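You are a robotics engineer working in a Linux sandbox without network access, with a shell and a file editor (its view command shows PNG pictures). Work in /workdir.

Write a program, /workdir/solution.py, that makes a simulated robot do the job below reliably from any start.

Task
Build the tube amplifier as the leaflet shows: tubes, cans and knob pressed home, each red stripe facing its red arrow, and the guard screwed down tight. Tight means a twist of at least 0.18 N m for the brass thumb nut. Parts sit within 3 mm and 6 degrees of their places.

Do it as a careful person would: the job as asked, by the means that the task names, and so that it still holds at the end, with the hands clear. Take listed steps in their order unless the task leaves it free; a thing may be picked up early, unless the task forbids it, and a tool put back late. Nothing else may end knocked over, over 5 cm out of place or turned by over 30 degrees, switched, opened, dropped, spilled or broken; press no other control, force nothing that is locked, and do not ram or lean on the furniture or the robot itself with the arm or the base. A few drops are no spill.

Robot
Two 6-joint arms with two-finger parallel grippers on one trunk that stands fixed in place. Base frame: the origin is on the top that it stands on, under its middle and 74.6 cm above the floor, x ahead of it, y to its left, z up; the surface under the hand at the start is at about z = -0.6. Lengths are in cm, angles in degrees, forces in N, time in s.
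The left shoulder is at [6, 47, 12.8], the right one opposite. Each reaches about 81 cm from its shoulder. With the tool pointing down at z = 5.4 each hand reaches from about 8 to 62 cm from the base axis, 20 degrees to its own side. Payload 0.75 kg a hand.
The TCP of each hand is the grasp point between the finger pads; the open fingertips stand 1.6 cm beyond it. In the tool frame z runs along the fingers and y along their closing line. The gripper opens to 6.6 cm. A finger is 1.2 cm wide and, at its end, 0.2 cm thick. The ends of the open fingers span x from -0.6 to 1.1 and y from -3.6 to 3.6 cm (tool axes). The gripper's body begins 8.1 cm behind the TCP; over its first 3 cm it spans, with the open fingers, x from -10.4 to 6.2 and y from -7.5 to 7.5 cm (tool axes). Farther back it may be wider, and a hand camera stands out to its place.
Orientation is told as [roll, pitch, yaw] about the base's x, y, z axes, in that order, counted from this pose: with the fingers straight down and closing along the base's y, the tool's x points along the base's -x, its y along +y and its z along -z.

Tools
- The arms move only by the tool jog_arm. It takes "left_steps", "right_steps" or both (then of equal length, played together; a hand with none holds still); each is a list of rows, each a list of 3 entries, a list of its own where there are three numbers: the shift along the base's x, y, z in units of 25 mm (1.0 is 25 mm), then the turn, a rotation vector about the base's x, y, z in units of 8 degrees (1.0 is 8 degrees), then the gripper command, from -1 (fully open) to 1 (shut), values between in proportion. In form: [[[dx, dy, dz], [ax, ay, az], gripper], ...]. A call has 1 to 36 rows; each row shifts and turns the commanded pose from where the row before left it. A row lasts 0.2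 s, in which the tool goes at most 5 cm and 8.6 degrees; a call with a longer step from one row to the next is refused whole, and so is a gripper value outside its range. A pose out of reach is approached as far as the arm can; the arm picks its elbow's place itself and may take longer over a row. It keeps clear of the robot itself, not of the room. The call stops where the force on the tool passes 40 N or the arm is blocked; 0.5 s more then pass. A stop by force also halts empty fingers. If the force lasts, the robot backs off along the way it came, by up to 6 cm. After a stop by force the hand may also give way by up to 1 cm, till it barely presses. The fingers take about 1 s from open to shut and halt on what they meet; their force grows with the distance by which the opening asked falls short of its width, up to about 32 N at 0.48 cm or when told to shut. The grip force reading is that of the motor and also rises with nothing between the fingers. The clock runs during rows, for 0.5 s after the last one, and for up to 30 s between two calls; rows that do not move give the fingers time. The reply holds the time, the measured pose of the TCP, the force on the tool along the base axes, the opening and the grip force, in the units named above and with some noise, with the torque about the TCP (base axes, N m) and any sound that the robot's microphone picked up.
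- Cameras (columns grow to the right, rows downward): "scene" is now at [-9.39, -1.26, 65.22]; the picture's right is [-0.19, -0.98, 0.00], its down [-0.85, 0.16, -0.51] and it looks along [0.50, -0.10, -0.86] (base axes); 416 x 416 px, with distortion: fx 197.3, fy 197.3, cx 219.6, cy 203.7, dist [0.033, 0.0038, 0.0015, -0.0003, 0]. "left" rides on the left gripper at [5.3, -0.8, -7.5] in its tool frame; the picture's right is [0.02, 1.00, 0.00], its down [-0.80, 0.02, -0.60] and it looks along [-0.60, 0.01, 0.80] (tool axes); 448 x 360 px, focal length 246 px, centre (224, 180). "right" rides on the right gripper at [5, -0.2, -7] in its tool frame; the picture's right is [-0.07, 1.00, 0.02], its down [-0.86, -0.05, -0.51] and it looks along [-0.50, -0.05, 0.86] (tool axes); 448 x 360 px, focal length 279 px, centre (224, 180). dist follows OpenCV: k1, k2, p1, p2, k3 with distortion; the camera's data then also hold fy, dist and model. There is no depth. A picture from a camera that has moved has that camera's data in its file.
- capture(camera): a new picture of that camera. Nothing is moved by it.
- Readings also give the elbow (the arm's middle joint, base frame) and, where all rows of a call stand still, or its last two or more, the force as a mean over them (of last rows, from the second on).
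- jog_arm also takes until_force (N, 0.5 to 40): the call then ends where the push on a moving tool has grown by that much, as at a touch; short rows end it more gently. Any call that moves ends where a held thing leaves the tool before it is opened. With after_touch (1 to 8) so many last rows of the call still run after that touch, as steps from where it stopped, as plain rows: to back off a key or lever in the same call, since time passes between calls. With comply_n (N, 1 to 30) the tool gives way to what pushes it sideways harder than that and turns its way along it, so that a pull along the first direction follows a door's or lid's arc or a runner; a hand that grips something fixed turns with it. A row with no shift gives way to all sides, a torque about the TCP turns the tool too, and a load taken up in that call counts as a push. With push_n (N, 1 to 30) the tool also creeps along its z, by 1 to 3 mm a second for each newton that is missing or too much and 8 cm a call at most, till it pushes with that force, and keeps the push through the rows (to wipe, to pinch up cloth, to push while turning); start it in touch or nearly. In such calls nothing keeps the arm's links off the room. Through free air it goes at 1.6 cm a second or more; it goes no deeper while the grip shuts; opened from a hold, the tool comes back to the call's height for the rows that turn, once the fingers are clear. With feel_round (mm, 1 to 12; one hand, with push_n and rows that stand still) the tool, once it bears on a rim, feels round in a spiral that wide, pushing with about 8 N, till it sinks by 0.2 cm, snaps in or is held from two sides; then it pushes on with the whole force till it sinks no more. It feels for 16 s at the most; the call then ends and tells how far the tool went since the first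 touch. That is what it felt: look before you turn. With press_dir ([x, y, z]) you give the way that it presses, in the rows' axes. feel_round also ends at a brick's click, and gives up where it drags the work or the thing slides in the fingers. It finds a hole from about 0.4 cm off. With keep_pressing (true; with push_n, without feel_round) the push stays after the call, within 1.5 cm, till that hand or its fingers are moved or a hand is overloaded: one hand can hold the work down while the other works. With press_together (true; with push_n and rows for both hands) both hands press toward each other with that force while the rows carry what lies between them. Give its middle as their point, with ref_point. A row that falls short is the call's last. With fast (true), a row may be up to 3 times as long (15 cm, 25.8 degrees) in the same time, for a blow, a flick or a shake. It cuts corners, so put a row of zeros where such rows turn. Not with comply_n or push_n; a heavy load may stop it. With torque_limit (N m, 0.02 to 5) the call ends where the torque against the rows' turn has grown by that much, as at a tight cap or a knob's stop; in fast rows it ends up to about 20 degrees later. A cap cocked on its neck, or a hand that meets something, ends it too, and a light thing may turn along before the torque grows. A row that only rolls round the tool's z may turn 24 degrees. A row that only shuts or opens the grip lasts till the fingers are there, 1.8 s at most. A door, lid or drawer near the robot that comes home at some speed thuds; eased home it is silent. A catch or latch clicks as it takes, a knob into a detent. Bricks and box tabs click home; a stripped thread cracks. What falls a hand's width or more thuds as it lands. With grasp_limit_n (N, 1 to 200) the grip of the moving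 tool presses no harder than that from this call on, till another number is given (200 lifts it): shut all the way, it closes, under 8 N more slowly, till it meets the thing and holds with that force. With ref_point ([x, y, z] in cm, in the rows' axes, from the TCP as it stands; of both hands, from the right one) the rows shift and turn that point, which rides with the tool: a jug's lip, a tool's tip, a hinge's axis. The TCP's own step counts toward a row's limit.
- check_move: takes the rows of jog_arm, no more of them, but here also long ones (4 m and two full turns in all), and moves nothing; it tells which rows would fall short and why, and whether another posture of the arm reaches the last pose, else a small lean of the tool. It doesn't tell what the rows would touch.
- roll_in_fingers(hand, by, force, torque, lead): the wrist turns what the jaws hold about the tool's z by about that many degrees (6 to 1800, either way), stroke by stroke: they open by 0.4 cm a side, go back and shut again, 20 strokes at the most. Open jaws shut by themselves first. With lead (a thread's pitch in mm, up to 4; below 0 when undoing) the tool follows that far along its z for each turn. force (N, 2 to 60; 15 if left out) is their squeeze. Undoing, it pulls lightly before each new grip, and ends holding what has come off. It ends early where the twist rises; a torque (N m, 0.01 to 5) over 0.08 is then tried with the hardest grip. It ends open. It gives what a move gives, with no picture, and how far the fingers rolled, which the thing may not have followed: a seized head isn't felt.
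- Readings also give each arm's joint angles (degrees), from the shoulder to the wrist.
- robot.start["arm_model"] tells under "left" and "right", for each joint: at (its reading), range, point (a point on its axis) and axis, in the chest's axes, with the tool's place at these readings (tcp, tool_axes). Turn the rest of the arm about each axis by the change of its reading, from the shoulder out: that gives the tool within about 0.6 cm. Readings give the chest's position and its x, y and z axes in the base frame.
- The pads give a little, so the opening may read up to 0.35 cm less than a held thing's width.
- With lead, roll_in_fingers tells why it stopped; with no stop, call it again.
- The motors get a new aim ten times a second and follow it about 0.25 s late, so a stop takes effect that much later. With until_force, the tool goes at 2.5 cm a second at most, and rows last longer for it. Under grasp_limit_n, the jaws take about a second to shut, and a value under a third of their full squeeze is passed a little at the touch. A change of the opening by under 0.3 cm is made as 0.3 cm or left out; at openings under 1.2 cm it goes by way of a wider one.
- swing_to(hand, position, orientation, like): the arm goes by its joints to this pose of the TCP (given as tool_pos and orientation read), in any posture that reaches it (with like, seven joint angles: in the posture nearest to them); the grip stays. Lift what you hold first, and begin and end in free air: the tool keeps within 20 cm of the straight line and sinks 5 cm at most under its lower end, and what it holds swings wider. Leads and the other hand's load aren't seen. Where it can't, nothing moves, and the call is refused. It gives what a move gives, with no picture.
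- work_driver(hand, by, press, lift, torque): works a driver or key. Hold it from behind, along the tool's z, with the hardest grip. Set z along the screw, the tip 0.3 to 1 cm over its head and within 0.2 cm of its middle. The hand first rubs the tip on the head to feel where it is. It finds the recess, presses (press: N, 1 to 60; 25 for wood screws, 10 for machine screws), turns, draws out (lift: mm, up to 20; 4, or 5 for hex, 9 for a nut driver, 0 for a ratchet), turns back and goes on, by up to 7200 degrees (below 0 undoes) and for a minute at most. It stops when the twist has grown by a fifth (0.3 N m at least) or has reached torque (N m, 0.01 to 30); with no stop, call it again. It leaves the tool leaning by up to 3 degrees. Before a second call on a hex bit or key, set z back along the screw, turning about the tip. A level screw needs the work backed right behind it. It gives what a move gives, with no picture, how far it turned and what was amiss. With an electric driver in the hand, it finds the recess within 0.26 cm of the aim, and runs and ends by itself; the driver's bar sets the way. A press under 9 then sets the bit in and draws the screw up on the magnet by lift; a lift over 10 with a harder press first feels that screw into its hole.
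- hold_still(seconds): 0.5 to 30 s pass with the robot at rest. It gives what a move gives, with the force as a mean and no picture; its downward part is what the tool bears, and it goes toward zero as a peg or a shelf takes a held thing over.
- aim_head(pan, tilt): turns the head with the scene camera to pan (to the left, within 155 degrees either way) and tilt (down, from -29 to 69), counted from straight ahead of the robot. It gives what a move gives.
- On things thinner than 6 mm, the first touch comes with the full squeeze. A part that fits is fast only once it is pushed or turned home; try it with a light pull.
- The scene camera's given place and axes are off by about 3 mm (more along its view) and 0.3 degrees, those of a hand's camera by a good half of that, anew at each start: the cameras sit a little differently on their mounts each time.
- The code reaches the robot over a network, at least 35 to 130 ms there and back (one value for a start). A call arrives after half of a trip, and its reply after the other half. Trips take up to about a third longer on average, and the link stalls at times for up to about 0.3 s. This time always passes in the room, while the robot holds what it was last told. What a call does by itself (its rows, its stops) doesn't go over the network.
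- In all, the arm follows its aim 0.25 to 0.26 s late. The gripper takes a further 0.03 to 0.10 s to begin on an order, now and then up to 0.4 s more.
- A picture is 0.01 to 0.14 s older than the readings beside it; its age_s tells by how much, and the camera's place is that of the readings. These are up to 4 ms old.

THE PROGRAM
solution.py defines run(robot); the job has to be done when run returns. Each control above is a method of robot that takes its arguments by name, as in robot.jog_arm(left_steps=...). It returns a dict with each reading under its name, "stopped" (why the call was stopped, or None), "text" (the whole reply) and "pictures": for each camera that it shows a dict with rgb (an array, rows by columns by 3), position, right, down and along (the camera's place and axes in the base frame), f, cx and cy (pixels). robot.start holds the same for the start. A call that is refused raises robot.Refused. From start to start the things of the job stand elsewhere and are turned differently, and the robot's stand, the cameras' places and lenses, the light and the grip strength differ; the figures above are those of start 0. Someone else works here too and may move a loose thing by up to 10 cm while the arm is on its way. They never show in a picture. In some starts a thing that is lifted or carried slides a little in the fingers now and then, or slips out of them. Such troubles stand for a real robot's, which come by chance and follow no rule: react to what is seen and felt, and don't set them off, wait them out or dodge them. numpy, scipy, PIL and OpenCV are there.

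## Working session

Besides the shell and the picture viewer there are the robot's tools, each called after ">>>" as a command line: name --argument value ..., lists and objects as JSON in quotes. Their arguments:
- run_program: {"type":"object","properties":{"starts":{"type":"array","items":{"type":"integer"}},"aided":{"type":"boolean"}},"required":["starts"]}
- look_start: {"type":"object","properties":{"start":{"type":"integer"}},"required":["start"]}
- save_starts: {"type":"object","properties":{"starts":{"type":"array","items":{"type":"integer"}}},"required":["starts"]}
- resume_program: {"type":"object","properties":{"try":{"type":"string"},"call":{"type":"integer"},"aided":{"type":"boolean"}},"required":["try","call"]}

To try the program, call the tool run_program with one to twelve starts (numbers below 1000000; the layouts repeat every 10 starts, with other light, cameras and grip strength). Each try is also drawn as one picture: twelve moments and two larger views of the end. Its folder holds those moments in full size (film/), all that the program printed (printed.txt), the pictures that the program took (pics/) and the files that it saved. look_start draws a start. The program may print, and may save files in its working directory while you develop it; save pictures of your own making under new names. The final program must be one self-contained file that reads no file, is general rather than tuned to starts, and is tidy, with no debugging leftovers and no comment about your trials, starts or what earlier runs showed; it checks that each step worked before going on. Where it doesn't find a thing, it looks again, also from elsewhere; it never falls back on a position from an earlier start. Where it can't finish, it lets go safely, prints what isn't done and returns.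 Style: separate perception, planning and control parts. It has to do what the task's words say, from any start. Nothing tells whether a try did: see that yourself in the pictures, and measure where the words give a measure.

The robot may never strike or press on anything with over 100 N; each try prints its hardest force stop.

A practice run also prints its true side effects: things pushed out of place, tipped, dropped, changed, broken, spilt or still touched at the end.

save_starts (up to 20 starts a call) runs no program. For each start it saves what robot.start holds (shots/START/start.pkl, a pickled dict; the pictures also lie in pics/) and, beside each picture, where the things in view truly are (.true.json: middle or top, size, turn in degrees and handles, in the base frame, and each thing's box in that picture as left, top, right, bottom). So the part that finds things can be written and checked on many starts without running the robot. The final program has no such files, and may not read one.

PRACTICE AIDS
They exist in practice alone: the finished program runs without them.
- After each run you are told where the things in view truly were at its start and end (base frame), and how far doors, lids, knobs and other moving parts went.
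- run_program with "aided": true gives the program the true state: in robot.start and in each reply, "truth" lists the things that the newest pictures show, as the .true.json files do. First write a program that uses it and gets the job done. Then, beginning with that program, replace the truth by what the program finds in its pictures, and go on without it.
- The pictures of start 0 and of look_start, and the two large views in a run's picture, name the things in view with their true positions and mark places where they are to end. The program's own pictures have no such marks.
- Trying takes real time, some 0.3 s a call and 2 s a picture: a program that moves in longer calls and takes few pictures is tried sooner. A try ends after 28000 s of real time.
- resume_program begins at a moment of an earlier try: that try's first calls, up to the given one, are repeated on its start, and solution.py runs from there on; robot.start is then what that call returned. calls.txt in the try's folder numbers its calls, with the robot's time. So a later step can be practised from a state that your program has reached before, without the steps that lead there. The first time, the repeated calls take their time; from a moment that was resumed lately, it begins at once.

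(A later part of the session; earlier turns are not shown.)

```bash
cd /workdir && cat src/30_vision.py src/32_finding.py src/35_calibration.py
```

```text
# ======================================================================================
# Perception: pictures and the fitting of shapes to their edges
# ======================================================================================

def camera_pose(picture):
    pose = shift_by(picture["position"])
    axes = np.column_stack([picture["right"], picture["down"], picture["along"]])
    pose[:3, :3] = Rotation.from_matrix(axes).as_matrix()
    return pose


def sample(image, pixels):
    """Bilinear lookup at an array of (column, row) pairs; zero outside the image."""
    flat = pixels.reshape(-1, 2).astype(np.float32)
    padded = np.pad(flat, ((0, 1024 - len(flat) % 1024), (0, 0))).reshape(-1, 1024, 2)
    values = cv2.remap(image, padded, None, cv2.INTER_LINEAR)
    return values.reshape((-1,) + image.shape[2:])[:len(flat)].reshape(pixels.shape[:-1] + image.shape[2:])


class View:
    """A picture without distortion, its camera's pose, and which of its pixels show the work."""

    def __init__(self, picture, pose, gains=1.0):
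        self.pose = pose
        self.focal = picture["f"]
        self.centre = np.array([picture["cx"], picture["cy"]]) - 0.5
        rgb = np.ascontiguousarray(picture["rgb"])
        if "dist" in picture:
            lens = np.array([[self.focal, 0, self.centre[0]],
                             [0, picture.get("fy", self.focal), self.centre[1]], [0, 0, 1]])
            ideal = np.array([[self.focal, 0, self.centre[0]], [0, self.focal, self.centre[1]], [0, 0, 1]])
            maps = cv2.initUndistortRectifyMap(lens, np.asarray(picture["dist"], float), None, ideal,
                                               rgb.shape[1::-1], cv2.CV_32FC1)
            rgb = cv2.remap(rgb, *maps, cv2.INTER_CUBIC)
        self.rgb = rgb
        smooth = cv2.GaussianBlur(np.minimum(rgb * gains, 250 * np.min(gains)).astype(np.float32), (0, 0), 0.7)
        self.image = np.dstack([smooth, np.ptp(smooth, axis=2)])
        self.known_slopes, self.known_presences = {}, {}
        self.clear = np.zeros(rgb.shape[:2], np.uint8)
        self.clear[3:-3, 3:-3] = 1
        self.screens = []

    @property
    def eye(self):
        return origin(self.pose)

    def local(self, points):
        return (points - self.eye) @ self.pose[:3, :3]

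    def pixels(self, points):
        local = self.local(points)
        return local[..., :2] / np.maximum(local[..., 2:], 0.1) * self.focal + self.centre

    def rays(self, pixels):
        flat = (pixels - self.centre) / self.focal
        return np.concatenate([flat, np.ones_like(flat[..., :1])], -1) @ self.pose[:3, :3].T

    def on_level(self, pixels, height):
        rays = self.rays(np.asarray(pixels, float))
        return self.eye + rays * (height - self.eye[2]) / np.minimum(rays[..., 2:], -1e-3)

    def blank(self, corners, border):
        """Marks what the hull of these corners covers as not showing the work."""
        hull = cv2.convexHull(np.clip(self.pixels(corners), -5000, 5000).astype(np.int32))
        cv2.fillConvexPoly(self.clear, hull, 0)
        cv2.polylines(self.clear, [hull], True, 0, 2 * border + 1)

    def sees(self, points, screens=()):
        seen = sample(self.clear, self.pixels(points)) > 0
        for solid in (*self.screens, *screens):
            seen &= ~solid.hides(points, self.eye)
        return seen

    def slopes(self, blur):
        """How the picture, smoothed by `blur` pixels, changes to the right and downward."""
        if blur not in self.known_slopes:
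            smooth = cv2.GaussianBlur(self.image, (0, 0), blur)
            self.known_slopes[blur] = [cv2.Sobel(smooth, cv2.CV_32F, *order, scale=np.hypot(blur, 1) / 8)
                                       * self.clear[..., None] for order in ((1, 0), (0, 1))]
        return self.known_slopes[blur]

    def presence(self, finish):
        """For each pixel, how surely it shows a small thing of this finish."""
        if finish not in self.known_presences:
            rgb = self.image[..., :3]
            backdrop = cv2.medianBlur(np.minimum(rgb[::4, ::4], 255).astype(np.uint8), 27)
            unlike = norm(rgb - cv2.resize(backdrop, self.clear.shape[::-1]))
            shown = finish.chance(rgb) * np.tanh(cv2.GaussianBlur(unlike, (0, 0), 3) / 14) ** 2 * self.clear
            self.known_presences[finish] = cv2.GaussianBlur(shown, (0, 0), 2)
        return self.known_presences[finish]

    def normals(self, pose, edges):
        """Pixels of the edges of a shape at one pose or many, and their outward unit normals."""
        pixels = self.pixels(apply(pose, edges.points))
        along = self.pixels(apply(pose, edges.points + 0.01 * edges.tangents)) - pixels
        out = self.pixels(apply(pose, edges.points + 0.01 * edges.outward)) - pixels
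        normals = unit(along[..., ::-1] * [-1, 1])
        return pixels, normals * np.where(dot(normals, out) < 0, -1, 1)[..., None]


def visible_edges(shape, scale, pose, view, screens=()):
    """The edges of a shape that the view should show, in the shape's frame and at its scale."""
    edges = shape.edges(apply(inverse(pose), view.eye) / scale)
    edges = edges._replace(points=edges.points * scale)
    screens = [*screens, *(solid.scaled(scale).moved(pose).grown(0.15) for solid in shape.screens())]
    return choose(edges, view.sees(apply(pose, edges.points), screens))


def edge_strength(change, colour):
    """How well changes of colour across edges agree with what is expected there."""
    return np.where(colour.any(-1), dot(change, colour), norm(change) / np.sqrt(3))


def nearest_edges(view, pixels, normals, colour, reach):
    """Offsets along the normals to the picture's edges, and the strengths of those edges."""
    steps = np.arange(-reach - 1, reach + 1.01, 0.5)
    profiles = sample(view.image, pixels[:, None] + steps[:, None] * normals[:, None])
    strength = edge_strength(profiles[:, 2:] - profiles[:, :-2], colour[:, None])
    before, here, after = strength[:, :-2], strength[:, 1:-1], strength[:, 2:]
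    steps = steps[2:-2]
    peaks = np.where((here >= before) & (here > after), np.maximum(here, 0), 0)
    best = np.arange(len(pixels)), np.argmax(np.sqrt(peaks) * np.exp(-0.7 * (steps / reach) ** 2), 1)
    bend = np.minimum(before[best] - 2 * here[best] + after[best], -1e-6)
    return steps[best[1]] + 0.25 * np.clip((before[best] - after[best]) / bend, -1, 1), peaks[best]


def edge_scores(view, edges, poses, blur):
    """For each pose, the summed agreement of the edges with the picture smoothed by `blur` pixels.
    Agreement on one side of the shape alone does not count."""
    scores = np.zeros(len(poses))
    for first in range(0, len(poses) if len(edges.points) else 0, 1000):
        pixels, normals = view.normals(poses[first:first + 1000], edges)
        right, down = (sample(slope, pixels) for slope in view.slopes(blur))
        across = right * normals[..., :1] + down * normals[..., 1:]
        along = down * normals[..., :1] - right * normals[..., 1:]
        agreement = np.tanh((edge_strength(across, edges.colour) - np.abs(edge_strength(along, edges.colour))) / 6)
        lopsided = ((agreement - agreement.mean(1, keepdims=True))[..., None] * normals).sum(1)
        scores[first:first + 1000] = agreement.sum(1) - norm(lopsided)
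    return scores


# information: inverse covariance of the pose's twist from the pictures alone;
# support: the share of the expected edges that were found; count: how many were expected
Fit = namedtuple("Fit", "pose information support count")


def fit_shape(shape, scale, guess, views, spread, reaches=(6, 4, 3, 2), screens=(), start=None, pivot=np.eye(4)):
    """The pose near the guess at which the shape's edges lie on those of the pictures.

    `spread` is how far the guess may be off, along and about the axes of `pivot`, a pose in the shape.
    """
    pose = guess if start is None else start
    prior = np.diag(1.0 / np.square(spread))
    for reach in reaches:
        rows, offsets, found = [], [], []
        for view in views:
            edges = visible_edges(shape, scale, pose, view, screens)
            pixels, normals = view.normals(pose, edges)
            offset, strength = nearest_edges(view, pixels, normals, edges.colour, reach)
            nudged = view.pixels(apply(pose @ pivot @ twist(1e-3 * np.eye(6)) @ inverse(pivot), edges.points))
            rows.append(dot(nudged - pixels, normals).T / 1e-3)
            offsets.append(offset)
            found.append(strength > 2.5)
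        rows, offsets, found = map(np.concatenate, (rows, offsets, found))
        drift, step = untwist(inverse(guess @ pivot) @ pose @ pivot), np.zeros(6)
        for tolerance in reach * np.array([1.0, 0.6, 0.4, 0.25, 0.2]):
            weights = found / (1 + ((offsets - rows @ step) / tolerance) ** 2) / (2.5 * tolerance) ** 2
            information = rows.T @ (rows * weights[:, None])
            step = np.linalg.solve(information + prior, rows.T @ (weights * offsets) - prior @ drift)
        pose = pose @ pivot @ twist(step) @ inverse(pivot)
    agreeing = found & (np.abs(offsets - rows @ step) < 0.8)
    return Fit(pose, information, agreeing.sum() / max(len(agreeing), 1), len(agreeing))


def colour_gains(view, scale, chassis):
    """The gains that make the transformer grey and give the top plate its usual brightness."""
    grey, plate = (np.median(sample(view.rgb, view.pixels(apply(chassis, scale * spots[:, :3]))), 0) + 1
                   for spots in (CHASSIS.GREY_SPOTS, CHASSIS.PATCHES[:24]))
    balance = np.clip(grey.mean() / grey * [1, 1.015, 0.98], 0.85, 1.15)
    return balance * 190 / np.mean(plate * balance)


def find_chassis_near(view, scale, guess, screens=()):
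    """Fits the chassis in a view whose camera may be turned by several degrees."""
    edges = visible_edges(CHASSIS, scale, guess, view, screens)
    nod, pan, roll = grid(np.arange(-8, 8.1, 1.0), np.arange(-8, 8.1, 1.0), np.arange(-6, 6.1, 3.0))
    poses = view.pose @ turn("x", nod) @ turn("y", pan) @ turn("z", roll) @ inverse(view.pose) @ guess
    best = poses[np.argmax(edge_scores(view, choose(edges, slice(None, None, 2)), poses, 2.0))]
    return fit_shape(CHASSIS, scale, best, [view], [2, 2, 2, 4, 4, 4], (10, 7, 5, 3, 2, 2), screens)
# ======================================================================================
# Perception: finding the chassis, the board and the loose parts
# ======================================================================================

def patch_scores(view, shape, scale, poses):
    """For each pose, the correlation of the shape's colour patches with the picture."""
    expected = shape.PATCHES[:, 3:].ravel()
    scores = []
    for first in range(0, len(poses), 2000):
        pixels = view.pixels(apply(poses[first:first + 2000], scale * shape.PATCHES[:, :3]))
        seen = sample(view.image, pixels)[..., :3].reshape(len(pixels), -1)
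        scores.append(unit(seen - seen.mean(1, keepdims=True)) @ unit(expected - expected.mean()))
    return np.concatenate(scores)


def rough_poses(view, shape, scale, middle, reach, turn_step):
    """The likeliest level poses of a big shape within reach of a point, the best one first."""
    x, y, yaw = grid(*(np.arange(-r, r, 1.5) for r in reach), np.arange(0, 360, turn_step))
    poses = shift_by(middle) @ shift(x, y) @ turn("z", yaw)
    scores = patch_scores(view, shape, scale, poses)
    dx, dy, dyaw = grid(np.linspace(-1.5, 1.5, 7), np.linspace(-1.5, 1.5, 7), np.linspace(-1, 1, 7) * turn_step)
    found = []
    for _ in range(6):
        best = np.argmax(scores)
        near = poses[best] @ shift(dx, dy) @ turn("z", dyaw)
        fine = patch_scores(view, shape, scale, near)
        found.append((fine.max(), near[np.argmax(fine)]))
        scores[(np.hypot(x - x[best], y - y[best]) < 4) & (np.abs(wrap(yaw - yaw[best])) < 2.5 * turn_step)] = -1
    return [pose for _, pose in sorted(found, key=lambda entry: -entry[0])]


def fit_board(world, views):
    screens = world.placed([CHASSIS.body(), *CHASSIS.screens()], world.chassis)
    dx, dy, yaw = grid(np.arange(-3, 3.1, 0.5), np.arange(-3, 3.1, 0.5), np.arange(-8, 8.1, 1.0))
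    rack = shift_by(world.scale * BOARD.RACK)
    poses = world.board @ rack @ shift(dx, dy) @ turn("z", yaw) @ inverse(rack)
    scores = sum(edge_scores(view, visible_edges(BOARD, world.scale, world.board, view, screens), poses, 2.5)
                 for view in views if view.sees(apply(world.board @ rack, BOARD.PATCHES[:24, :3] - BOARD.RACK)).any())
    return fit_shape(BOARD, world.scale, poses[np.argmax(scores)], views, [2, 2, 0.3, 0.01, 0.01, 3],
                     (12, 9, 6, 4, 3), screens)


def free_spots(world, middle, reach, ignored=(), spacing=0.4):
    """A grid of the points on the ground round a middle that nothing known takes up."""
    x, y = grid(*(np.arange(-r, r, spacing) for r in reach))
    spots = np.column_stack([x + middle[0], y + middle[1], np.zeros(len(x))])
    spots[:, 2] = world.ground(spots)
    taken = (world.placed([CHASSIS.body()], world.chassis) + world.placed([BOARD.leaflet()], world.board)
             + [solid.grown(-0.5) for solid in STAND])
    for part in set(world.parts) - set(ignored):
        taken += world.shape_of(part)
    return spots[clearance(np.column_stack([spots + Z, np.full(len(x), 0.7)])[:, None], taken, 0.1) > 0]


def nearest_views(views, points, screens, count):
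    """The views that show the points best."""
    merits = [view.sees(points, screens).mean() ** 2 / norm(view.eye - points[0]) for view in views]
    return [views[k] for k in np.argsort(merits)[::-1][:count] if merits[k] > 0.5 * max(merits)]


def colour_pattern(kind, scale, attitude):
    """What a part shows from above: finishes, their points and weights. Beside the part, its main
    finish counts against it."""
    skin = kind.skin(apply(inverse(attitude), 100 * Z))
    total = sum(weight for _, _, weight in skin)
    pattern = [(finish, scale * points, weight / total) for finish, points, weight in skin]
    finish, points, _ = max(pattern, key=lambda entry: entry[2])
    x, y = grid(*[np.arange(-14, 14, 0.2)] * 2)
    level = points.mean(0) + np.column_stack([x, y]) @ attitude[:2, :3]
    beside = level[np.abs(kind.solids()[0].scaled(scale).distance(level) - 0.6) < 0.1]
    return pattern + [(finish, beside[::len(beside) // 13 | 1], -1.0)]


def colour_scores(world, pattern, poses, views):
    """For each pose, how well the pictures show the pattern."""
    middles = apply(poses, pattern[-1][1].mean(0))
    total, weight = np.zeros(len(poses)), np.full(len(poses), 0.25)
    for view in views:
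        seen = view.sees(middles)
        seen[seen] = view.sees(middles[seen], world.screens()[:2])
        nearness = (30 / norm(middles[seen] - view.eye)) ** 2 * unit(view.eye - middles[seen])[:, 2] ** 2
        weight[seen] += nearness
        for finish, points, share in pattern if seen.any() else ():
            shown = sample(view.presence(finish), view.pixels(apply(poses[seen], points)))
            total[seen] += nearness * share * shown.mean(1)
    return total / weight


def likely_poses(world, kind, attitudes, views, spots, count):
    """The poses on the spots at which the pictures' colours agree best with a part. The spots are
    first sifted by those points of its pattern that hardly move as it turns."""
    attitudes = sized(attitudes, world.scale)
    pattern = colour_pattern(kind, world.scale, attitudes[0])
    core = []
    for finish, points, share in pattern:
        points = apply(attitudes[0], points)
        core.append((finish, apply(turn("z", np.arange(0, 360, 60)), points[np.argmin(norm(points[:, :2]))]), share))
    promise = colour_scores(world, core, shift_by(spots), views)
    poses = (shift_by(spots[np.argsort(-promise)[:150 * count]])[:, None] @ attitudes).reshape(-1, 4, 4)
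    scores = colour_scores(world, pattern, poses, views)
    middles = apply(poses, world.scale * origin(kind.solids()[0].pose))
    for _ in range(count):
        best = np.argmax(scores)
        if scores[best] <= 0:
            return
        yield poses[best]
        alike = np.abs(dot(poses[:, :3, 1], poses[best, :3, 1])) > 0.8
        scores *= np.where(norm(middles - middles[best]) < 2.0, np.where(alike, 0, 0.6), 1)


def search_pose(kind, scale, guess, views, spread, pivot, screens=()):
    """Fits a part that may be off from the guess by the spread, along and about the pivot's axes."""
    scatter = np.random.default_rng(0).normal(0, 1, (400, 6)) * spread
    scatter[0] = 0
    pose = guess
    for share, blur in ((1.0, 3.0), (0.7, 1.5), (0.4, 1.5), (0.2, 0.8)):
        poses = pose @ pivot @ twist(share * scatter) @ inverse(pivot)
        scores = sum(edge_scores(view, choose(visible_edges(kind, scale, pose, view, screens), slice(None, None, 2)),
                                 poses, blur) for view in views)
        pose = poses[np.argmax(scores)]
    return fit_shape(kind, scale, guess, views, spread, (4, 3, 2), screens, pose, pivot)


def pin_stripes(view, kind, scale, pose, screens):
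    """Short lines along a part's pins, as far as they show in the view."""
    eye = apply(inverse(pose), view.eye)
    across = unit(np.cross(Z, eye))
    lines = join([line_edge(scale * (offset * across + kind.bottom * Z), scale * (offset * across - 0.1 * Z),
                            across, ANY_COLOUR, 3) for offset in np.linspace(-1, 1, 11) * kind.pins.radius])
    return choose(lines, view.sees(apply(pose, lines.points), [*screens, kind.solids()[0].scaled(scale).moved(pose)]))


def copper_glow(view, kind, scale, pose, screens):
    """Whether a tube's glass is warmer where its wires should be than farther up, and whether that shows."""
    points = apply(pose @ shift(z=scale * (kind.wires + np.array([0, 2.0]))), 0.25 * np.r_[np.eye(3), -np.eye(3)])
    warmth = (sample(view.image, view.pixels(points)) @ [1, -0.5, -0.5, 0]).mean(1)
    return np.array([np.tanh((warmth[0] - warmth[1]) / 6), 1]) * view.sees(points.reshape(-1, 3), screens).all()


def likeness(kind, scale, pose, views, screens=()):
    """How well the pictures bear out a part at this pose, from 0 to about 1: the product of what
    its outline, colours, pins and wires say. Each of these is kept as a sum and a count."""
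    outline, colours, pins, wires = np.array([[0, 15], [0, 1e-6], [2, 6], [0.1, 0.1]])
    for view in views:
        poses = shift_by(np.column_stack(grid(*[np.linspace(-0.14, 0.14, 5)] * 2)) @ view.pose[:3, :2].T) @ pose
        edges = visible_edges(kind, scale, pose, view, screens)
        scores = edge_scores(view, edges, poses, 0.8)
        best = poses[np.argmax(scores)]
        outline += scores.max(), len(edges.points)
        for finish, points, weight in kind.skin(apply(inverse(best), view.eye) / scale):
            points = apply(best, scale * points)
            seen = weight * view.sees(points, screens)
            colours += np.mean(seen * finish.chance(sample(view.image, view.pixels(points)))), seen.mean()
        if kind.pins:
            stripes = pin_stripes(view, kind, scale, best, screens)
            pins += max(edge_scores(view, stripes, best[None], 0.3)[0], 0), len(stripes.points)
        if kind.wires:
            wires += copper_glow(view, kind, scale, best, screens)
    outline, colours, pins, wires = (max(total / count, 0) for total, count in (outline, colours, pins, wires))
    return outline * colours * min(0.5 + 1.5 * pins, 1) * (0.5 + 0.5 * wires) / kind.plainness


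Sight = namedtuple("Sight", "likeness kind pose")


def landmarks(kind, scale, pose):
    """The middle of a part and points all round it."""
    body = kind.solids()[0].scaled(scale).moved(pose)
    return apply(body.pose, body.half * np.array([0 * X, X, -X, Y, -Y, Z, -Z]))


def recognise(kind, scale, guess, views, screens):
    """The best sight of a resting part near the guess, either end first."""
    body = kind.solids()[0].scaled(scale).pose
    lying = abs(guess[2, 2]) < 0.6
    spread = [1, 0.5, 0.4, 1, 2, 3] if kind is GUARD else [0.35, 0.35, 0.6 if lying else 0.25, 8, 8, 0.01]
    sights = []
    for flip in turn("x", [0, 180] if lying else [0]):
        pose = search_pose(kind, scale, guess @ body @ flip @ inverse(body), views, spread, body, screens).pose
        sights.append(Sight(likeness(kind, scale, pose, views, screens), kind, pose))
    return max(sights, key=lambda sight: sight.likeness)


def sights_of(world, kind, views, spots, count, ignored=()):
    """Poses at which a part of this kind may rest on the spots, the likeliest one first."""
    screens = world.screens(*ignored)
    guesses = [(chance, guess) for chance, attitudes in kind.attitudes()
               for guess in likely_poses(world, kind, attitudes, views, spots, round(count * chance ** 2))]
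    if kind.pins:
        guesses += [(1.0, shift_by(hole)) for hole in world.rack_holes() if norm(spots - hole).min() < 1]
    sights = []
    for chance, guess in guesses:
        chosen = nearest_views(views, landmarks(kind, world.scale, guess), screens, 3)
        if chosen:
            sight = recognise(kind, world.scale, guess, chosen, screens)
            sights.append(sight._replace(likeness=chance * sight.likeness))
    return sorted(sights, key=lambda sight: -sight.likeness)


def distinct_parts(world, sights, wanted):
    """Of the sights, the likeliest ones that take up no common room, as many of each kind as wanted."""
    parts = []
    for sight in sorted(sights, key=lambda sight: -sight.likeness):
        points = landmarks(sight.kind, world.scale, sight.pose)
        core = (points + points[0]) / 2
        free = all(world.shape_of(part)[0].distance(core).min() > 0 for part in parts)
        if free and sum(part.kind is sight.kind for part in parts) < wanted.count(sight.kind):
            parts.append(Part(sight.kind, sight.pose))
            parts[-1].l = sight.likeness
    return parts
# ======================================================================================
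# Perception: calibration of arms and hand cameras on the board and the chassis
# ======================================================================================

# seen: a shape at nominal size in the camera's frame;
# target: 0 for the board, then one number for each place at which the chassis has stood
Sighting = namedtuple("Sighting", "hand motors seen information target")


class Calibration:
    """Finds joint offsets, camera mounts, the tilt of the arms' feet, the kit's scale and its poses together."""

    # how far an arm may be off: joint offsets, then shift and turn of its foot and of its camera
    ARM_SPREAD = np.r_[[0.7, 0.7, 0.7, 3, 3, 3], [0.15, 0.15, 0.15, 0.35, 0.35, 0.01], [0.2] * 6]
    ENCODER_NOISE = 0.035

    def __init__(self, arms, world):
        self.arms, self.world = arms, world
        self.first_scale = world.scale
        self.guesses = [world.board, world.chassis]
        self.sightings = []
        self.state = np.zeros(2 * len(self.ARM_SPREAD) + 2 + 3 * len(self.guesses))

    def adopt(self, state):
        """Sets the arms and the world to this state; returns the targets' poses in it."""
        for arm, values in zip(self.arms.values(), state[:36].reshape(2, -1)):
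            arm.kinematics.offset, foot, mount = np.split(self.ARM_SPREAD * values, 3)
            arm.kinematics.foot = shift_by(arm.kinematics.shoulder) @ twist(foot)
            arm.mount = arm.given_mount @ twist(mount)
        self.world.scale = self.first_scale * (1 + 0.04 * state[36])
        x, y, yaw = state[38:].reshape(-1, 3).T
        poses = np.array(self.guesses) @ shift(2 * x, 2 * y) @ turn("z", 4 * yaw)
        poses[:, 2, 3] = self.guesses[0][2, 3] + state[37]
        poses[1:, 2, 3] += CHASSIS.HEIGHT * self.world.scale
        self.world.board, self.world.chassis = poses[0], poses[-1]
        return poses

    def add(self, arm, motors, view, shape, fit):
        seen = inverse(view.pose) @ fit.pose
        seen[:3, 3] /= self.world.scale
        wobble = arm.kinematics.jacobian(motors, origin(fit.pose)) * self.ENCODER_NOISE
        back = fit.pose[:3, :3].T
        wobble = np.vstack([back @ np.radians(wobble[:3]), back @ wobble[3:]])
        covariance = (np.linalg.inv(fit.information + 1e-3 * np.eye(6)) + wobble @ wobble.T
                      + np.diag(np.square([0.01, 0.01, 0.02, 0.05, 0.05, 0.02])))
        target = 0 if shape is BOARD else len(self.guesses) - 1
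        self.sightings.append(Sighting(arm.hand, motors, seen, np.linalg.inv(covariance), target))

    def solve(self):
        roots = np.array([np.linalg.cholesky(s.information).T for s in self.sightings])
        motors = np.array([s.motors for s in self.sightings])
        hands = np.array([s.hand for s in self.sightings])

        def residuals(state):
            poses = self.adopt(state)
            seen = np.array([s.seen for s in self.sightings])
            seen[:, :3, 3] *= self.world.scale
            for hand, arm in self.arms.items():
                own = hands == hand
                seen[own] = arm.camera(motors[own] + arm.kinematics.offset) @ seen[own]
            errors = untwist(inverse(poses[[s.target for s in self.sightings]]) @ seen)
            return np.concatenate([(roots @ errors[..., None]).ravel(), state])

        self.state = least_squares(residuals, self.state, loss="soft_l1", f_scale=2.5, max_nfev=10).x
        self.misfit = residuals(self.state)[:-len(self.state)].reshape(-1, 6)
```

```bash
cd /workdir && cat src/50_routes.py src/52_grasps.py src/60_control.py src/62_rig.py
```

```text
# ======================================================================================
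# Planning: free ways and viewpoints for an arm
# ======================================================================================

JOINT_EFFORT = np.array([1.2, 1.2, 1.0, 0.6, 0.7, 0.45]) / 100


def effort(change):
    return norm(change * JOINT_EFFORT)


class Space:
    """The room that an arm has, with its fingers at some opening and perhaps a load in them."""

    def __init__(self, kinematics, solids, opening, load=None):
        self.kinematics, self.solids = kinematics, solids
        self.hand = hand_balls(opening) if load is None else np.concatenate([hand_balls(opening), load])

    def gaps(self, q, enough=3.0):
        links = self.kinematics.links(q)
        balls = np.concatenate([carry(links[5], self.hand), carry(links[2], FOREARM_BALLS)], -2)
        return clearance(balls, self.solids, enough)

    def detours(self, start, goal, count, rng):
        """Postures to go by: above either end, and scattered about the direct way."""
        ends = self.kinematics.tool(np.array([start, goal]))
        raised = [shift(z=height) @ ends @ shift(z=-back) for height, back in ((5, 0), (12, 0), (0, 6), (6, 10))]
        between = start + rng.uniform(0, 1, (count, 1)).round(1) * (goal - start)
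        scatter = (rng.normal(0, 1, (count, 6)) * [15, 10, 15, 20, 20, 15] - [0, 25, 0, 0, 0, 0])
        q = np.concatenate([self.kinematics.joints(np.concatenate(raised)),
                            between + scatter * rng.uniform(0.2, 1 + count / 200, (count, 1))])
        return q[self.kinematics.slack(q) > 0]

    def route(self, start, goal, margin=1.6):
        """Joint waypoints from start to goal that keep the margin, or None. Near the ends, where
        the gap may be smaller, the way has to lead out into the open."""
        ends = origin(self.kinematics.tool(np.array([start, goal])))
        end_gaps = self.gaps(np.array([start, goal]))

        def free(q):
            away = norm(origin(self.kinematics.tool(q))[:, None] - ends)
            return self.gaps(q) >= np.minimum((end_gaps - 0.25 + 0.15 * away).min(1), margin)

        rng = np.random.default_rng(0)
        for count in (40, 150, 400):
            nodes = self.detours(start, goal, count, rng)
            nodes = np.concatenate([[start, goal], nodes[free(nodes)]])
            lengths = effort(nodes[:, None] - nodes) + 0.08
            checked = set()
            for _ in range(3 * count):
                before = dijkstra(lengths, indices=1, return_predecessors=True)[1]
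                if before[0] < 0:
                    break
                way = [0]
                while way[-1] != 1:
                    way.append(before[way[-1]])
                for a, b in set(zip(way, way[1:])) - checked:
                    if not free(np.linspace(nodes[a], nodes[b], int(60 * lengths[a, b]))).all():
                        lengths[a, b] = lengths[b, a] = np.inf
                        break
                    checked.add((a, b))
                else:
                    return nodes[way[1:]]
        return None

    def viewpoints(self, mount, target, distances, slants):
        """Postures in which the hand's camera sees the target past the fingers, and the ways
        from the target to the camera. Slants are counted from straight above."""
        azimuth, slant, distance, roll = grid(np.arange(0, 360, 20), slants, distances, np.arange(0, 360, 30))
        gazes = (shift_by(target) @ turn("z", azimuth) @ turn("y", 180 - slant) @ shift(z=-distance)
                 @ turn("z", roll))
        q = self.kinematics.joints(gazes @ turn("y", 12) @ shift_by(-origin(mount)))
        usable = self.kinematics.slack(q) > 4
        for solid in self.solids:
            if solid.distance(target) > 0.2:
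                usable &= ~solid.hides(origin(gazes), target)
        usable[usable] = self.gaps(q[usable]) > 2.0
        return q[usable], unit(origin(gazes[usable]) - target)
# ======================================================================================
# Planning: how a part gets from where it lies to its seat
# ======================================================================================

def grip_pose(point, lean, reach):
    """The tool in a part's frame, closing along y. It leans from above toward -x, and the
    fingertips reach so far beyond the point."""
    return shift_by(point) @ turn("y", 180 - lean) @ shift(-FINGER_MIDDLE, 0, reach - FINGER[0, 0])


def reach_within(depth, lean):
    """How far fingers that lean may reach if no corner of them is to go deeper than this."""
    return (depth - 0.6 * abs(np.sin(np.radians(lean)))) / np.cos(np.radians(lean))


def grip_styles(kind, scale):
    """Ways to hold a part, apart from its symmetries: tool pose, width, how insecure the hold is,
    and how ill it suits the seating."""
    leans = np.arange(-36, 37, 12)
    if kind is GUARD:
        return [(grip_pose([x, 0, 0.25], lean, reach), 2 * scale * GUARD.HALF_WIDTH, cost + (x / 7) ** 2,
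                 (lean / 30) ** 2 + (x / 5) ** 2)
                for x in (-8, -4, 0, 4, 8) for lean in leans
                for reach, cost in ((1.0, 0.0), (reach_within(0.2, lean), 1.5 + abs(lean) / 6))]
    styles = []
    if kind.pins:
        top = max(z1 for z0, _, z1, _, _ in kind.bands() if z1 - z0 > 2)
        styles += [(top - 0.9, lean, 1.0, 0.0, (lean / 18) ** 2) for lean in leans]
        heights = [1.0, top - 0.9]
    elif kind is PILLAR:
        styles += [(9.5, lean, 1.0, 0.0, 1.0) for lean in leans]
        styles += [(height, side * lean, 1.1, 0.0, height / 9) for height in (3.5, 6.5)
                   for side in (-1, 1) for lean in (45, 60, 75)]
        heights = [7.5]
    else:
        middle = kind.length / 2
        styles += [(middle, end + lean, reach_within(scale * middle - 0.35, lean), abs(lean) / 60,
                    np.inf if end else (lean / 18) ** 2) for end in (0, 180) for lean in leans]
        heights = [middle]
    for height, side in itertools.product(heights, (-90, 90)):
        depth = scale * kind.radius_at(height) - 0.3
        styles += [(height, side + lean, reach_within(depth, lean), 0.2 + abs(lean) / 60, np.inf)
                   for lean in (-32, -16, 0, 16, 32)] + [(height, side, 1.1, 0.0, np.inf)]
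    return [(grip_pose(scale * height * Z, lean, reach), 2 * scale * kind.radius_at(height), cost, seating)
            for height, lean, reach, cost, seating in styles]


def shortfall(gaps, least, ample):
    """The cost of gaps: none where they are ample, boundless below the least."""
    return np.where(gaps < least, np.inf, np.clip((ample - gaps) / (ample - least), 0, 1) ** 2)


class Grips:
    """All the ways to hold one kind of part. Arrays have a row for each symmetry and a column
    for each style."""

    def __init__(self, kind, scale):
        body = [solid.scaled(scale) for solid in kind.solids()]
        styles = [style for style in grip_styles(kind, scale) if clearance(carry(style[0], PALM_BALLS), body) > 0.3]
        poses, self.widths, self.costs, self.seating = map(np.array, zip(*styles))
        self.symmetries = sized(kind.symmetries(), scale)
        self.poses = self.symmetries[:, None] @ poses
        self.hand = hand_balls(self.widths.max() + 1.0)
        self.passing = np.array([self.passing_costs(pose).min(0) for pose in poses])

    def passing_costs(self, given):
        """What it costs the other hand to take over with each grip from the given one."""
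        giver = carry(given, self.hand)
        gaps = []
        for poses in self.poses:
            taker = carry(poses, self.hand)
            apart = cdist(taker[..., :3].reshape(-1, 3), giver[:, :3]) - giver[:, 3]
            gaps.append((apart.min(1).reshape(len(poses), -1) - taker[..., 3]).min(1))
        crowding = shortfall(angle_between(axis_of(self.poses), axis_of(given)), 55, 90)
        return 2.0 + self.costs + crowding + 2 * shortfall(np.array(gaps), 0.25, 1.0)


Pick = namedtuple("Pick", "cost arm grip opening")
Handover = namedtuple("Handover", "cost grip meeting")


class Planner:
    """Chooses arms and grips by what they cost on the way to a seat."""

    BACK_OFF = shift(z=-5.5)
    SETTING_DOWN = 2.0
    MIDDLE = np.array([25.0, 0.0, 0.0])

    def __init__(self, arms, world):
        self.arms, self.world = arms, world
        self.known_grips = {}

    def grips(self, kind):
        if kind not in self.known_grips:
            self.known_grips[kind] = Grips(kind, self.world.scale)
        return self.known_grips[kind]

    def way_costs(self, arm, stations, opening, solids, least, ample):
        """What it costs the arm to pass through tool poses (first axis), by joint limits and gaps."""
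        q = arm.kinematics.joints(np.array(stations))
        costs = (shortfall(arm.kinematics.slack(q).min(0), 1.5, 14)
                 + shortfall(-np.nan_to_num(np.ptp(q, axis=0)[..., 3]), -70, -25))
        usable = np.isfinite(costs)
        gaps = Space(arm.kinematics, solids, opening).gaps(q[:, usable], ample).min(0)
        costs[usable] += shortfall(gaps, least, ample) + 0.15 * effort(q[0, usable] - PARKED)
        return costs

    def seating_costs(self, arm, part, seat, grips):
        """What it costs the arm to seat the part when it holds it with each of these grips."""
        tools = self.world.seat_pose(seat) @ grips
        stations = [shift(z=lift) @ tools for lift in np.linspace(0, seat.entry + 1.5, 3)] + [tools @ shift(z=-3)]
        if seat.fastening == "screw":
            stations += [self.world.seat_pose(seat) @ turn("z", swing) @ grips for swing in (-25, 25)]
        opening = self.grips(part.kind).widths.max() + 0.8
        return 2 * self.way_costs(arm, stations, opening, self.world.obstacles(part), 0.1, 0.7)

    def prospects(self, part, seat):
        """For each arm and grip, the least cost from holding the part so to having it seated."""
        grips = self.grips(part.kind)
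        costs = {}
        for arm in self.arms:
            costs[arm] = grips.seating + self.seating_costs(arm, part, seat, grips.poses)
            if not part.oriented:
                costs[arm][:] = costs[arm].min(0)
        for giver, taker in [self.arms, self.arms[::-1]] * 2:
            ahead = costs[taker].min(0)
            costs[giver] = np.minimum(costs[giver], (grips.passing + ahead).min(1))
            if part.kind.squat:
                from_above = np.where(np.isfinite(grips.seating), 0, np.inf)
                costs[giver] = np.minimum(costs[giver], from_above + self.SETTING_DOWN + (ahead + grips.costs).min())
        return costs

    def picks(self, part, prospects):
        """Ways to take hold of a part where it rests, the best one first."""
        grips, world = self.grips(part.kind), self.world
        yielding = [other for other in world.parts if other is not part and other.yields]
        firm, soft = world.obstacles(part, *yielding), [solid for other in yielding for solid in world.shape_of(other)]
        tools = part.pose @ grips.poses
        stations = np.array([tools, tools @ shift(z=-1.5), tools @ self.BACK_OFF, shift(z=3) @ tools])
        tipping = 4 * np.abs(tools[..., 2, 1] - np.clip(tools[..., 2, 1], -0.13, 0.13))
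        picks = []
        for arm, (room, risk) in itertools.product(self.arms, ((2.0, 0.0), (1.0, 0.5))):
            opening = grips.widths.max() + room
            costs = self.way_costs(arm, stations, opening, firm, -0.12, 0.4)
            costs += prospects[arm] + grips.costs + tipping + risk
            for index in map(tuple, np.argwhere(costs < costs.min() + 5)):
                brushing = 0.5 - clearance(carry(stations[:2, *index], hand_balls(opening)), soft, 0.5).min()
                picks.append(Pick(costs[index] + 4 * brushing, arm, grips.poses[index], opening))
        return sorted(picks, key=lambda pick: pick.cost)

    def seating(self, arm, seat):
        """The least cost of seating what the arm holds as it holds it, and the part's pose then."""
        part, grips = arm.load, self.grips(arm.load.kind)
        turns = grips.symmetries[:1] if part.kind.keyed else grips.symmetries
        misfits = untwist((inverse(grips.poses) @ arm.grip).reshape(-1, 4, 4)) / [1, 1, 1, 12, 12, 12]
        style = np.argmin(norm(misfits)) % len(grips.costs)
        costs = grips.seating[style] + self.seating_costs(arm, part, seat, turns @ arm.grip)
        return costs.min(), self.world.seat_pose(seat) @ turns[np.argmin(costs)]

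    def meeting(self, giver, taker, grip):
        """The cheapest pose of the part, low over the open table, at which both hands can hold it."""
        part = giver.load
        x, y, z = grid([20, 27, 34], [-14, 0, 14], [9, 13, 18, 26])
        spins = twist(np.pad(Rotation.random(500, 0).as_rotvec(degrees=True), ((0, 0), (3, 0))))
        poses = (shift(x, y, z)[:, None] @ spins).reshape(-1, 4, 4) @ shift_by(-origin(grip))
        costs = origin(poses @ grip)[:, 2] / 12
        holds = ((giver, giver.grip), (taker, grip))
        for arm, hold in holds:
            q = arm.kinematics.joints(poses @ hold)
            costs += shortfall(arm.kinematics.slack(q), 6, 25) + 0.4 * effort(np.nan_to_num(q - PARKED))
        order = np.argsort(costs)[:min(np.isfinite(costs).sum(), 700)]
        poses, costs = poses[order], costs[order]
        solids = self.world.obstacles(part)
        for arm, hold in holds:
            costs += self.way_costs(arm, [poses @ hold, poses @ hold @ self.BACK_OFF], 5.0, solids, 1.7, 3.0)
        costs += shortfall(clearance(carry(poses, self.world.balls_of(part)), solids), 2.0, 3.0)
        return min(zip(costs, poses), key=lambda entry: entry[0], default=(np.inf, None))

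    def handover(self, giver, taker, prospects):
        """The best way to pass the part on, or None."""
        grips = self.grips(giver.load.kind)
        costs = (grips.passing_costs(giver.grip) + prospects[taker]).ravel()
        options = []
        for index in np.argsort(costs)[:min(np.isfinite(costs).sum(), 40)]:
            grip = grips.poses.reshape(-1, 4, 4)[index]
            extra, meeting = self.meeting(giver, taker, grip)
            if np.isfinite(extra):
                options.append((costs[index] + 0.3 * extra, Handover(costs[index], grip, meeting)))
            if len(options) == 5:
                break
        return min(options, key=lambda option: option[0], default=(np.inf, None))[1]
# ======================================================================================
# Control: moving the soft arms accurately
# ======================================================================================

class Arm:
    """Drives one arm along joint paths, making up for the sag and the friction of its joints."""

    STIFFNESS = np.radians([43.0, 265.0, 227.0, 10.6, 37.0, 10.4])     # N m for a degree
    FRICTION = np.array([0.13, 0.50, 0.37, 0.07, 0.16, 0.11])          # degrees
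    FRICTION_BY_LOAD = np.array([0.0, 0.075, 0.0, 0.25, 0.2, 0.0])     # degrees for a N m
    SAG = np.array([0.0, 0.26, 0.25, 0.0, 0.04, 0.0])
    SAG_BY_LOAD = np.array([0.0, 0.184, 0.0, 0.52, 0.39, 0.0])

    def __init__(self, robot, hand):
        self.robot, self.hand = robot, hand
        self.kinematics = Kinematics(hand, robot.start)
        self.load = self.grip = None     # the part in the fingers, and the tool's pose in its frame
        self.read(robot.start)
        picture = robot.start["pictures"].get(hand) or robot.capture(camera=hand)["pictures"][hand]
        self.colour_gains = np.ones(3)
        self.given_mount = inverse(self.kinematics.tool(self.motors)) @ camera_pose(picture)
        self.mount = self.given_mount
        self.sense = np.zeros(6)
        self.strain = np.zeros(6)
        self.asked_opening = self.opening
        self.at_rest = True

    def read(self, reply):
        """Takes the motor angles that best agree with the rounded readings of joints and tool."""
        motors = np.delete(np.array(reply[self.hand + "_joint angles"], float), 2)
        attitude = Rotation.from_euler("xyz", reply[self.hand + "_orientation"], degrees=True)
        tool = self.kinematics.tool(motors)
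        spin = attitude * Rotation.from_matrix(np.diag([-1.0, 1.0, -1.0]) @ tool[:3, :3].T)
        weights = np.repeat([1 / 0.01, 1 / np.radians(0.03)], 3)
        errors = np.r_[reply[self.hand + "_tool_pos"] - origin(tool), spin.as_rotvec()] * weights
        rows = np.radians(self.kinematics.jacobian(motors)) * weights[:, None]
        self.motors = motors + np.linalg.solve(rows.T @ rows + np.eye(6) / 0.03 ** 2, rows.T @ errors)
        self.opening = reply[self.hand + "_opening"]
        self.reply = reply
        if self.load:
            self.load.pose = self.pose @ inverse(self.grip)

    def hold(self, part):
        """Notes that the part, at its present pose, rides with the tool."""
        self.load, self.grip = part, inverse(part.pose) @ self.pose

    @property
    def q(self):
        return self.motors + self.kinematics.offset

    @property
    def pose(self):
        return self.kinematics.tool(self.q)

    def camera(self, q):
        return self.kinematics.tool(q) @ self.mount

    def aim(self, q, sense):
        """The motor aim under which joints that move in this sense come to rest at q."""
        load = self.kinematics.weight_torques(q)
        return (q - self.kinematics.offset - self.SAG - self.SAG_BY_LOAD * load
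                + sense * (self.FRICTION + self.FRICTION_BY_LOAD * np.abs(load)))

    def send(self, aims, **options):
        """Jogs from the first aim through the others. Returns False if the robot stopped the move."""
        poses = self.kinematics.tool(np.array(aims))
        shifts = np.diff(origin(poses), axis=0) / 2.5
        turns = untwist(poses[1:] @ inverse(poses[:-1]))[:, 3:] / 8.0
        grip = float(np.clip(1 - 2 * self.asked_opening / FULL_OPENING, -1, 1))
        rows = [[a.tolist(), b.tolist(), grip] for a, b in zip(shifts, turns)]
        for first in range(0, len(rows), 36):
            self.read(self.robot.jog_arm(**{self.hand + "_steps": rows[first:first + 36]}, **options))
            if self.reply["stopped"]:
                self.sense, self.strain = np.zeros(6), np.zeros(6)
                return False
        return True

    def paced(self, waypoints, speed):
        """One set of joint angles for each row, easing in and out, at `speed` cm a row at most."""
        knots = np.array([self.q, *waypoints])
        dense = np.concatenate([np.linspace(a, b, 24, endpoint=False) for a, b in zip(knots, knots[1:])]
                               + [knots[-1:]])
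        poses = self.kinematics.tool(dense)
        steps = untwist(inverse(poses[:-1]) @ poses[1:])
        lengths = np.maximum.reduce([norm(steps[:, :3]), norm(steps[:, 3:]) / 1.8,
                                     np.abs(np.diff(dense, axis=0)).max(1) / 2.2])
        way = np.r_[0, np.cumsum(lengths + 1e-9)]
        count = int(np.ceil(way[-1] / speed + (1.3 if way[-1] > speed / 2 else 0)))
        shares = np.minimum.reduce([np.ones(count), 0.6 * np.arange(1, count + 1), 0.37 * np.arange(count, 0, -1)])
        stations = np.cumsum(shares) / shares.sum() * way[-1]
        return np.column_stack([np.interp(stations, way, angles) for angles in dense.T])

    def follow(self, waypoints, speed=3.5, rest=0, force=None):
        """Goes through joint waypoints, then stays for `rest` rows. With a force (a vector), the
        aim ends so far beyond the last waypoint that the tool, if held there, presses with it."""
        path = self.paced(waypoints, speed)
        strain = np.zeros(6)
        if force is not None:
            strain = self.kinematics.jacobian(path[-1])[:3].T @ force / 100 / self.STIFFNESS
        strains = np.linspace(self.strain, strain, len(path) + 1)
        senses = [self.sense]
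        for change in np.diff([self.q, *path], axis=0):
            senses.append(np.where(np.abs(change) > 0.004, np.sign(change), senses[-1]))
        aims = list(self.aim(np.array([self.q, *path]), np.array(senses)) + strains)
        self.sense, self.strain, self.at_rest = senses[-1], strain, rest >= 3
        return self.send(aims + aims[-1:] * rest)

    def straight(self, target, count=None):
        """Joint waypoints along the straight way to a tool pose."""
        start = self.pose
        step = untwist(inverse(start) @ target)
        count = count or int(np.ceil(max(norm(step[:3]), norm(step[3:]) / 3) + 1e-6))
        path = self.kinematics.joints(start @ twist(np.outer(np.arange(1, count + 1) / count, step)))
        if self.kinematics.slack(path).min() < -3 or np.abs(np.diff([self.q, *path], axis=0)).max() > 40:
            raise Setback(f"the {self.hand} arm cannot go straight to its goal")
        return path

    def glide(self, target, speed=1.0, rest=0, force=None):
        return self.follow(self.straight(target), speed, rest, force)

    def settle(self, target, point=np.zeros(3), tolerance=0.05, tries=6):
        """Creeps till a point of the tool is within the tolerance of where the target pose has it."""
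        for _ in range(tries):
            miss = apply(target, point) - apply(self.pose, point)
            lean = untwist(target @ inverse(self.pose))[3:]
            if norm(miss * [1, 1, 0.5]) < tolerance and norm(lean) < 0.5 + 4 * tolerance:
                return
            self.follow([self.q + self.nudge(miss, lean, apply(self.pose, point))], rest=3)

    def nudge(self, miss, lean, point):
        """A small change of the joints that corrects the tool, reversing as few of them as it can."""
        jacobian = self.kinematics.jacobian(self.q, point)
        weights = np.array([1, 1, 0.5, 0.12, 0.12, 0.12])
        rows = np.vstack([np.radians(jacobian[:3]), jacobian[3:]]) * weights[:, None]
        wanted = np.r_[miss, lean] * weights
        options = []
        for moving in itertools.product((0.0, 1.0), repeat=6):
            used = rows * moving
            change = np.linalg.solve(used.T @ used + 1e-3 * np.eye(6), used.T @ wanted)
            doubt = moving * (0.02 + 0.15 * self.FRICTION * (change * self.sense <= 0))
            options.append((np.sum((used @ change - wanted) ** 2) + np.sum((rows * doubt) ** 2), change))
        return min(options, key=lambda option: option[0])[1]

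    def set_opening(self, opening, **options):
        self.asked_opening = opening
        self.at_rest = True
        return self.send([self.motors] * 3, **options)

    def look(self):
        """A picture from the hand's camera, with the arm at rest."""
        if not self.at_rest:
            self.read(self.robot.hold_still(seconds=0.6))
            self.at_rest = True
        picture = self.robot.capture(camera=self.hand)["pictures"][self.hand]
        return View(picture, self.camera(self.q), self.colour_gains)
class Rig:
    """Both arms, moved clear of the work and of each other."""

    def __init__(self, robot):
        self.robot = robot
        self.arms = {hand: Arm(robot, hand) for hand in HANDS}
        self.world = None
        self.unexplored = []

    def other(self, arm):
        return next(other for other in self.arms.values() if other is not arm)

    def space(self, arm):
        other = self.other(arm)
        solids = self.world.obstacles(arm.load) + self.unexplored + arm_solids(other.kinematics, other.q)
        load = arm.load and carry(inverse(arm.grip), self.world.balls_of(arm.load))
        return Space(arm.kinematics, solids, max(arm.opening, arm.asked_opening), load)

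    def travel(self, arm, goal):
        """Takes an arm to joint angles on a free way."""
        for _ in range(3):
            way = self.space(arm).route(arm.q, goal)
            if way is None:
                break
            if arm.follow(way, rest=3) and np.abs(arm.q - goal).max() < 3:
                return
        raise Setback(f"the {arm.hand} arm found no free way")

    def reach(self, arm, tool):
        self.travel(arm, arm.kinematics.joints(tool))

    def park(self, arm):
        if np.abs(arm.q - PARKED).max() > 3:
            self.travel(arm, PARKED)
```

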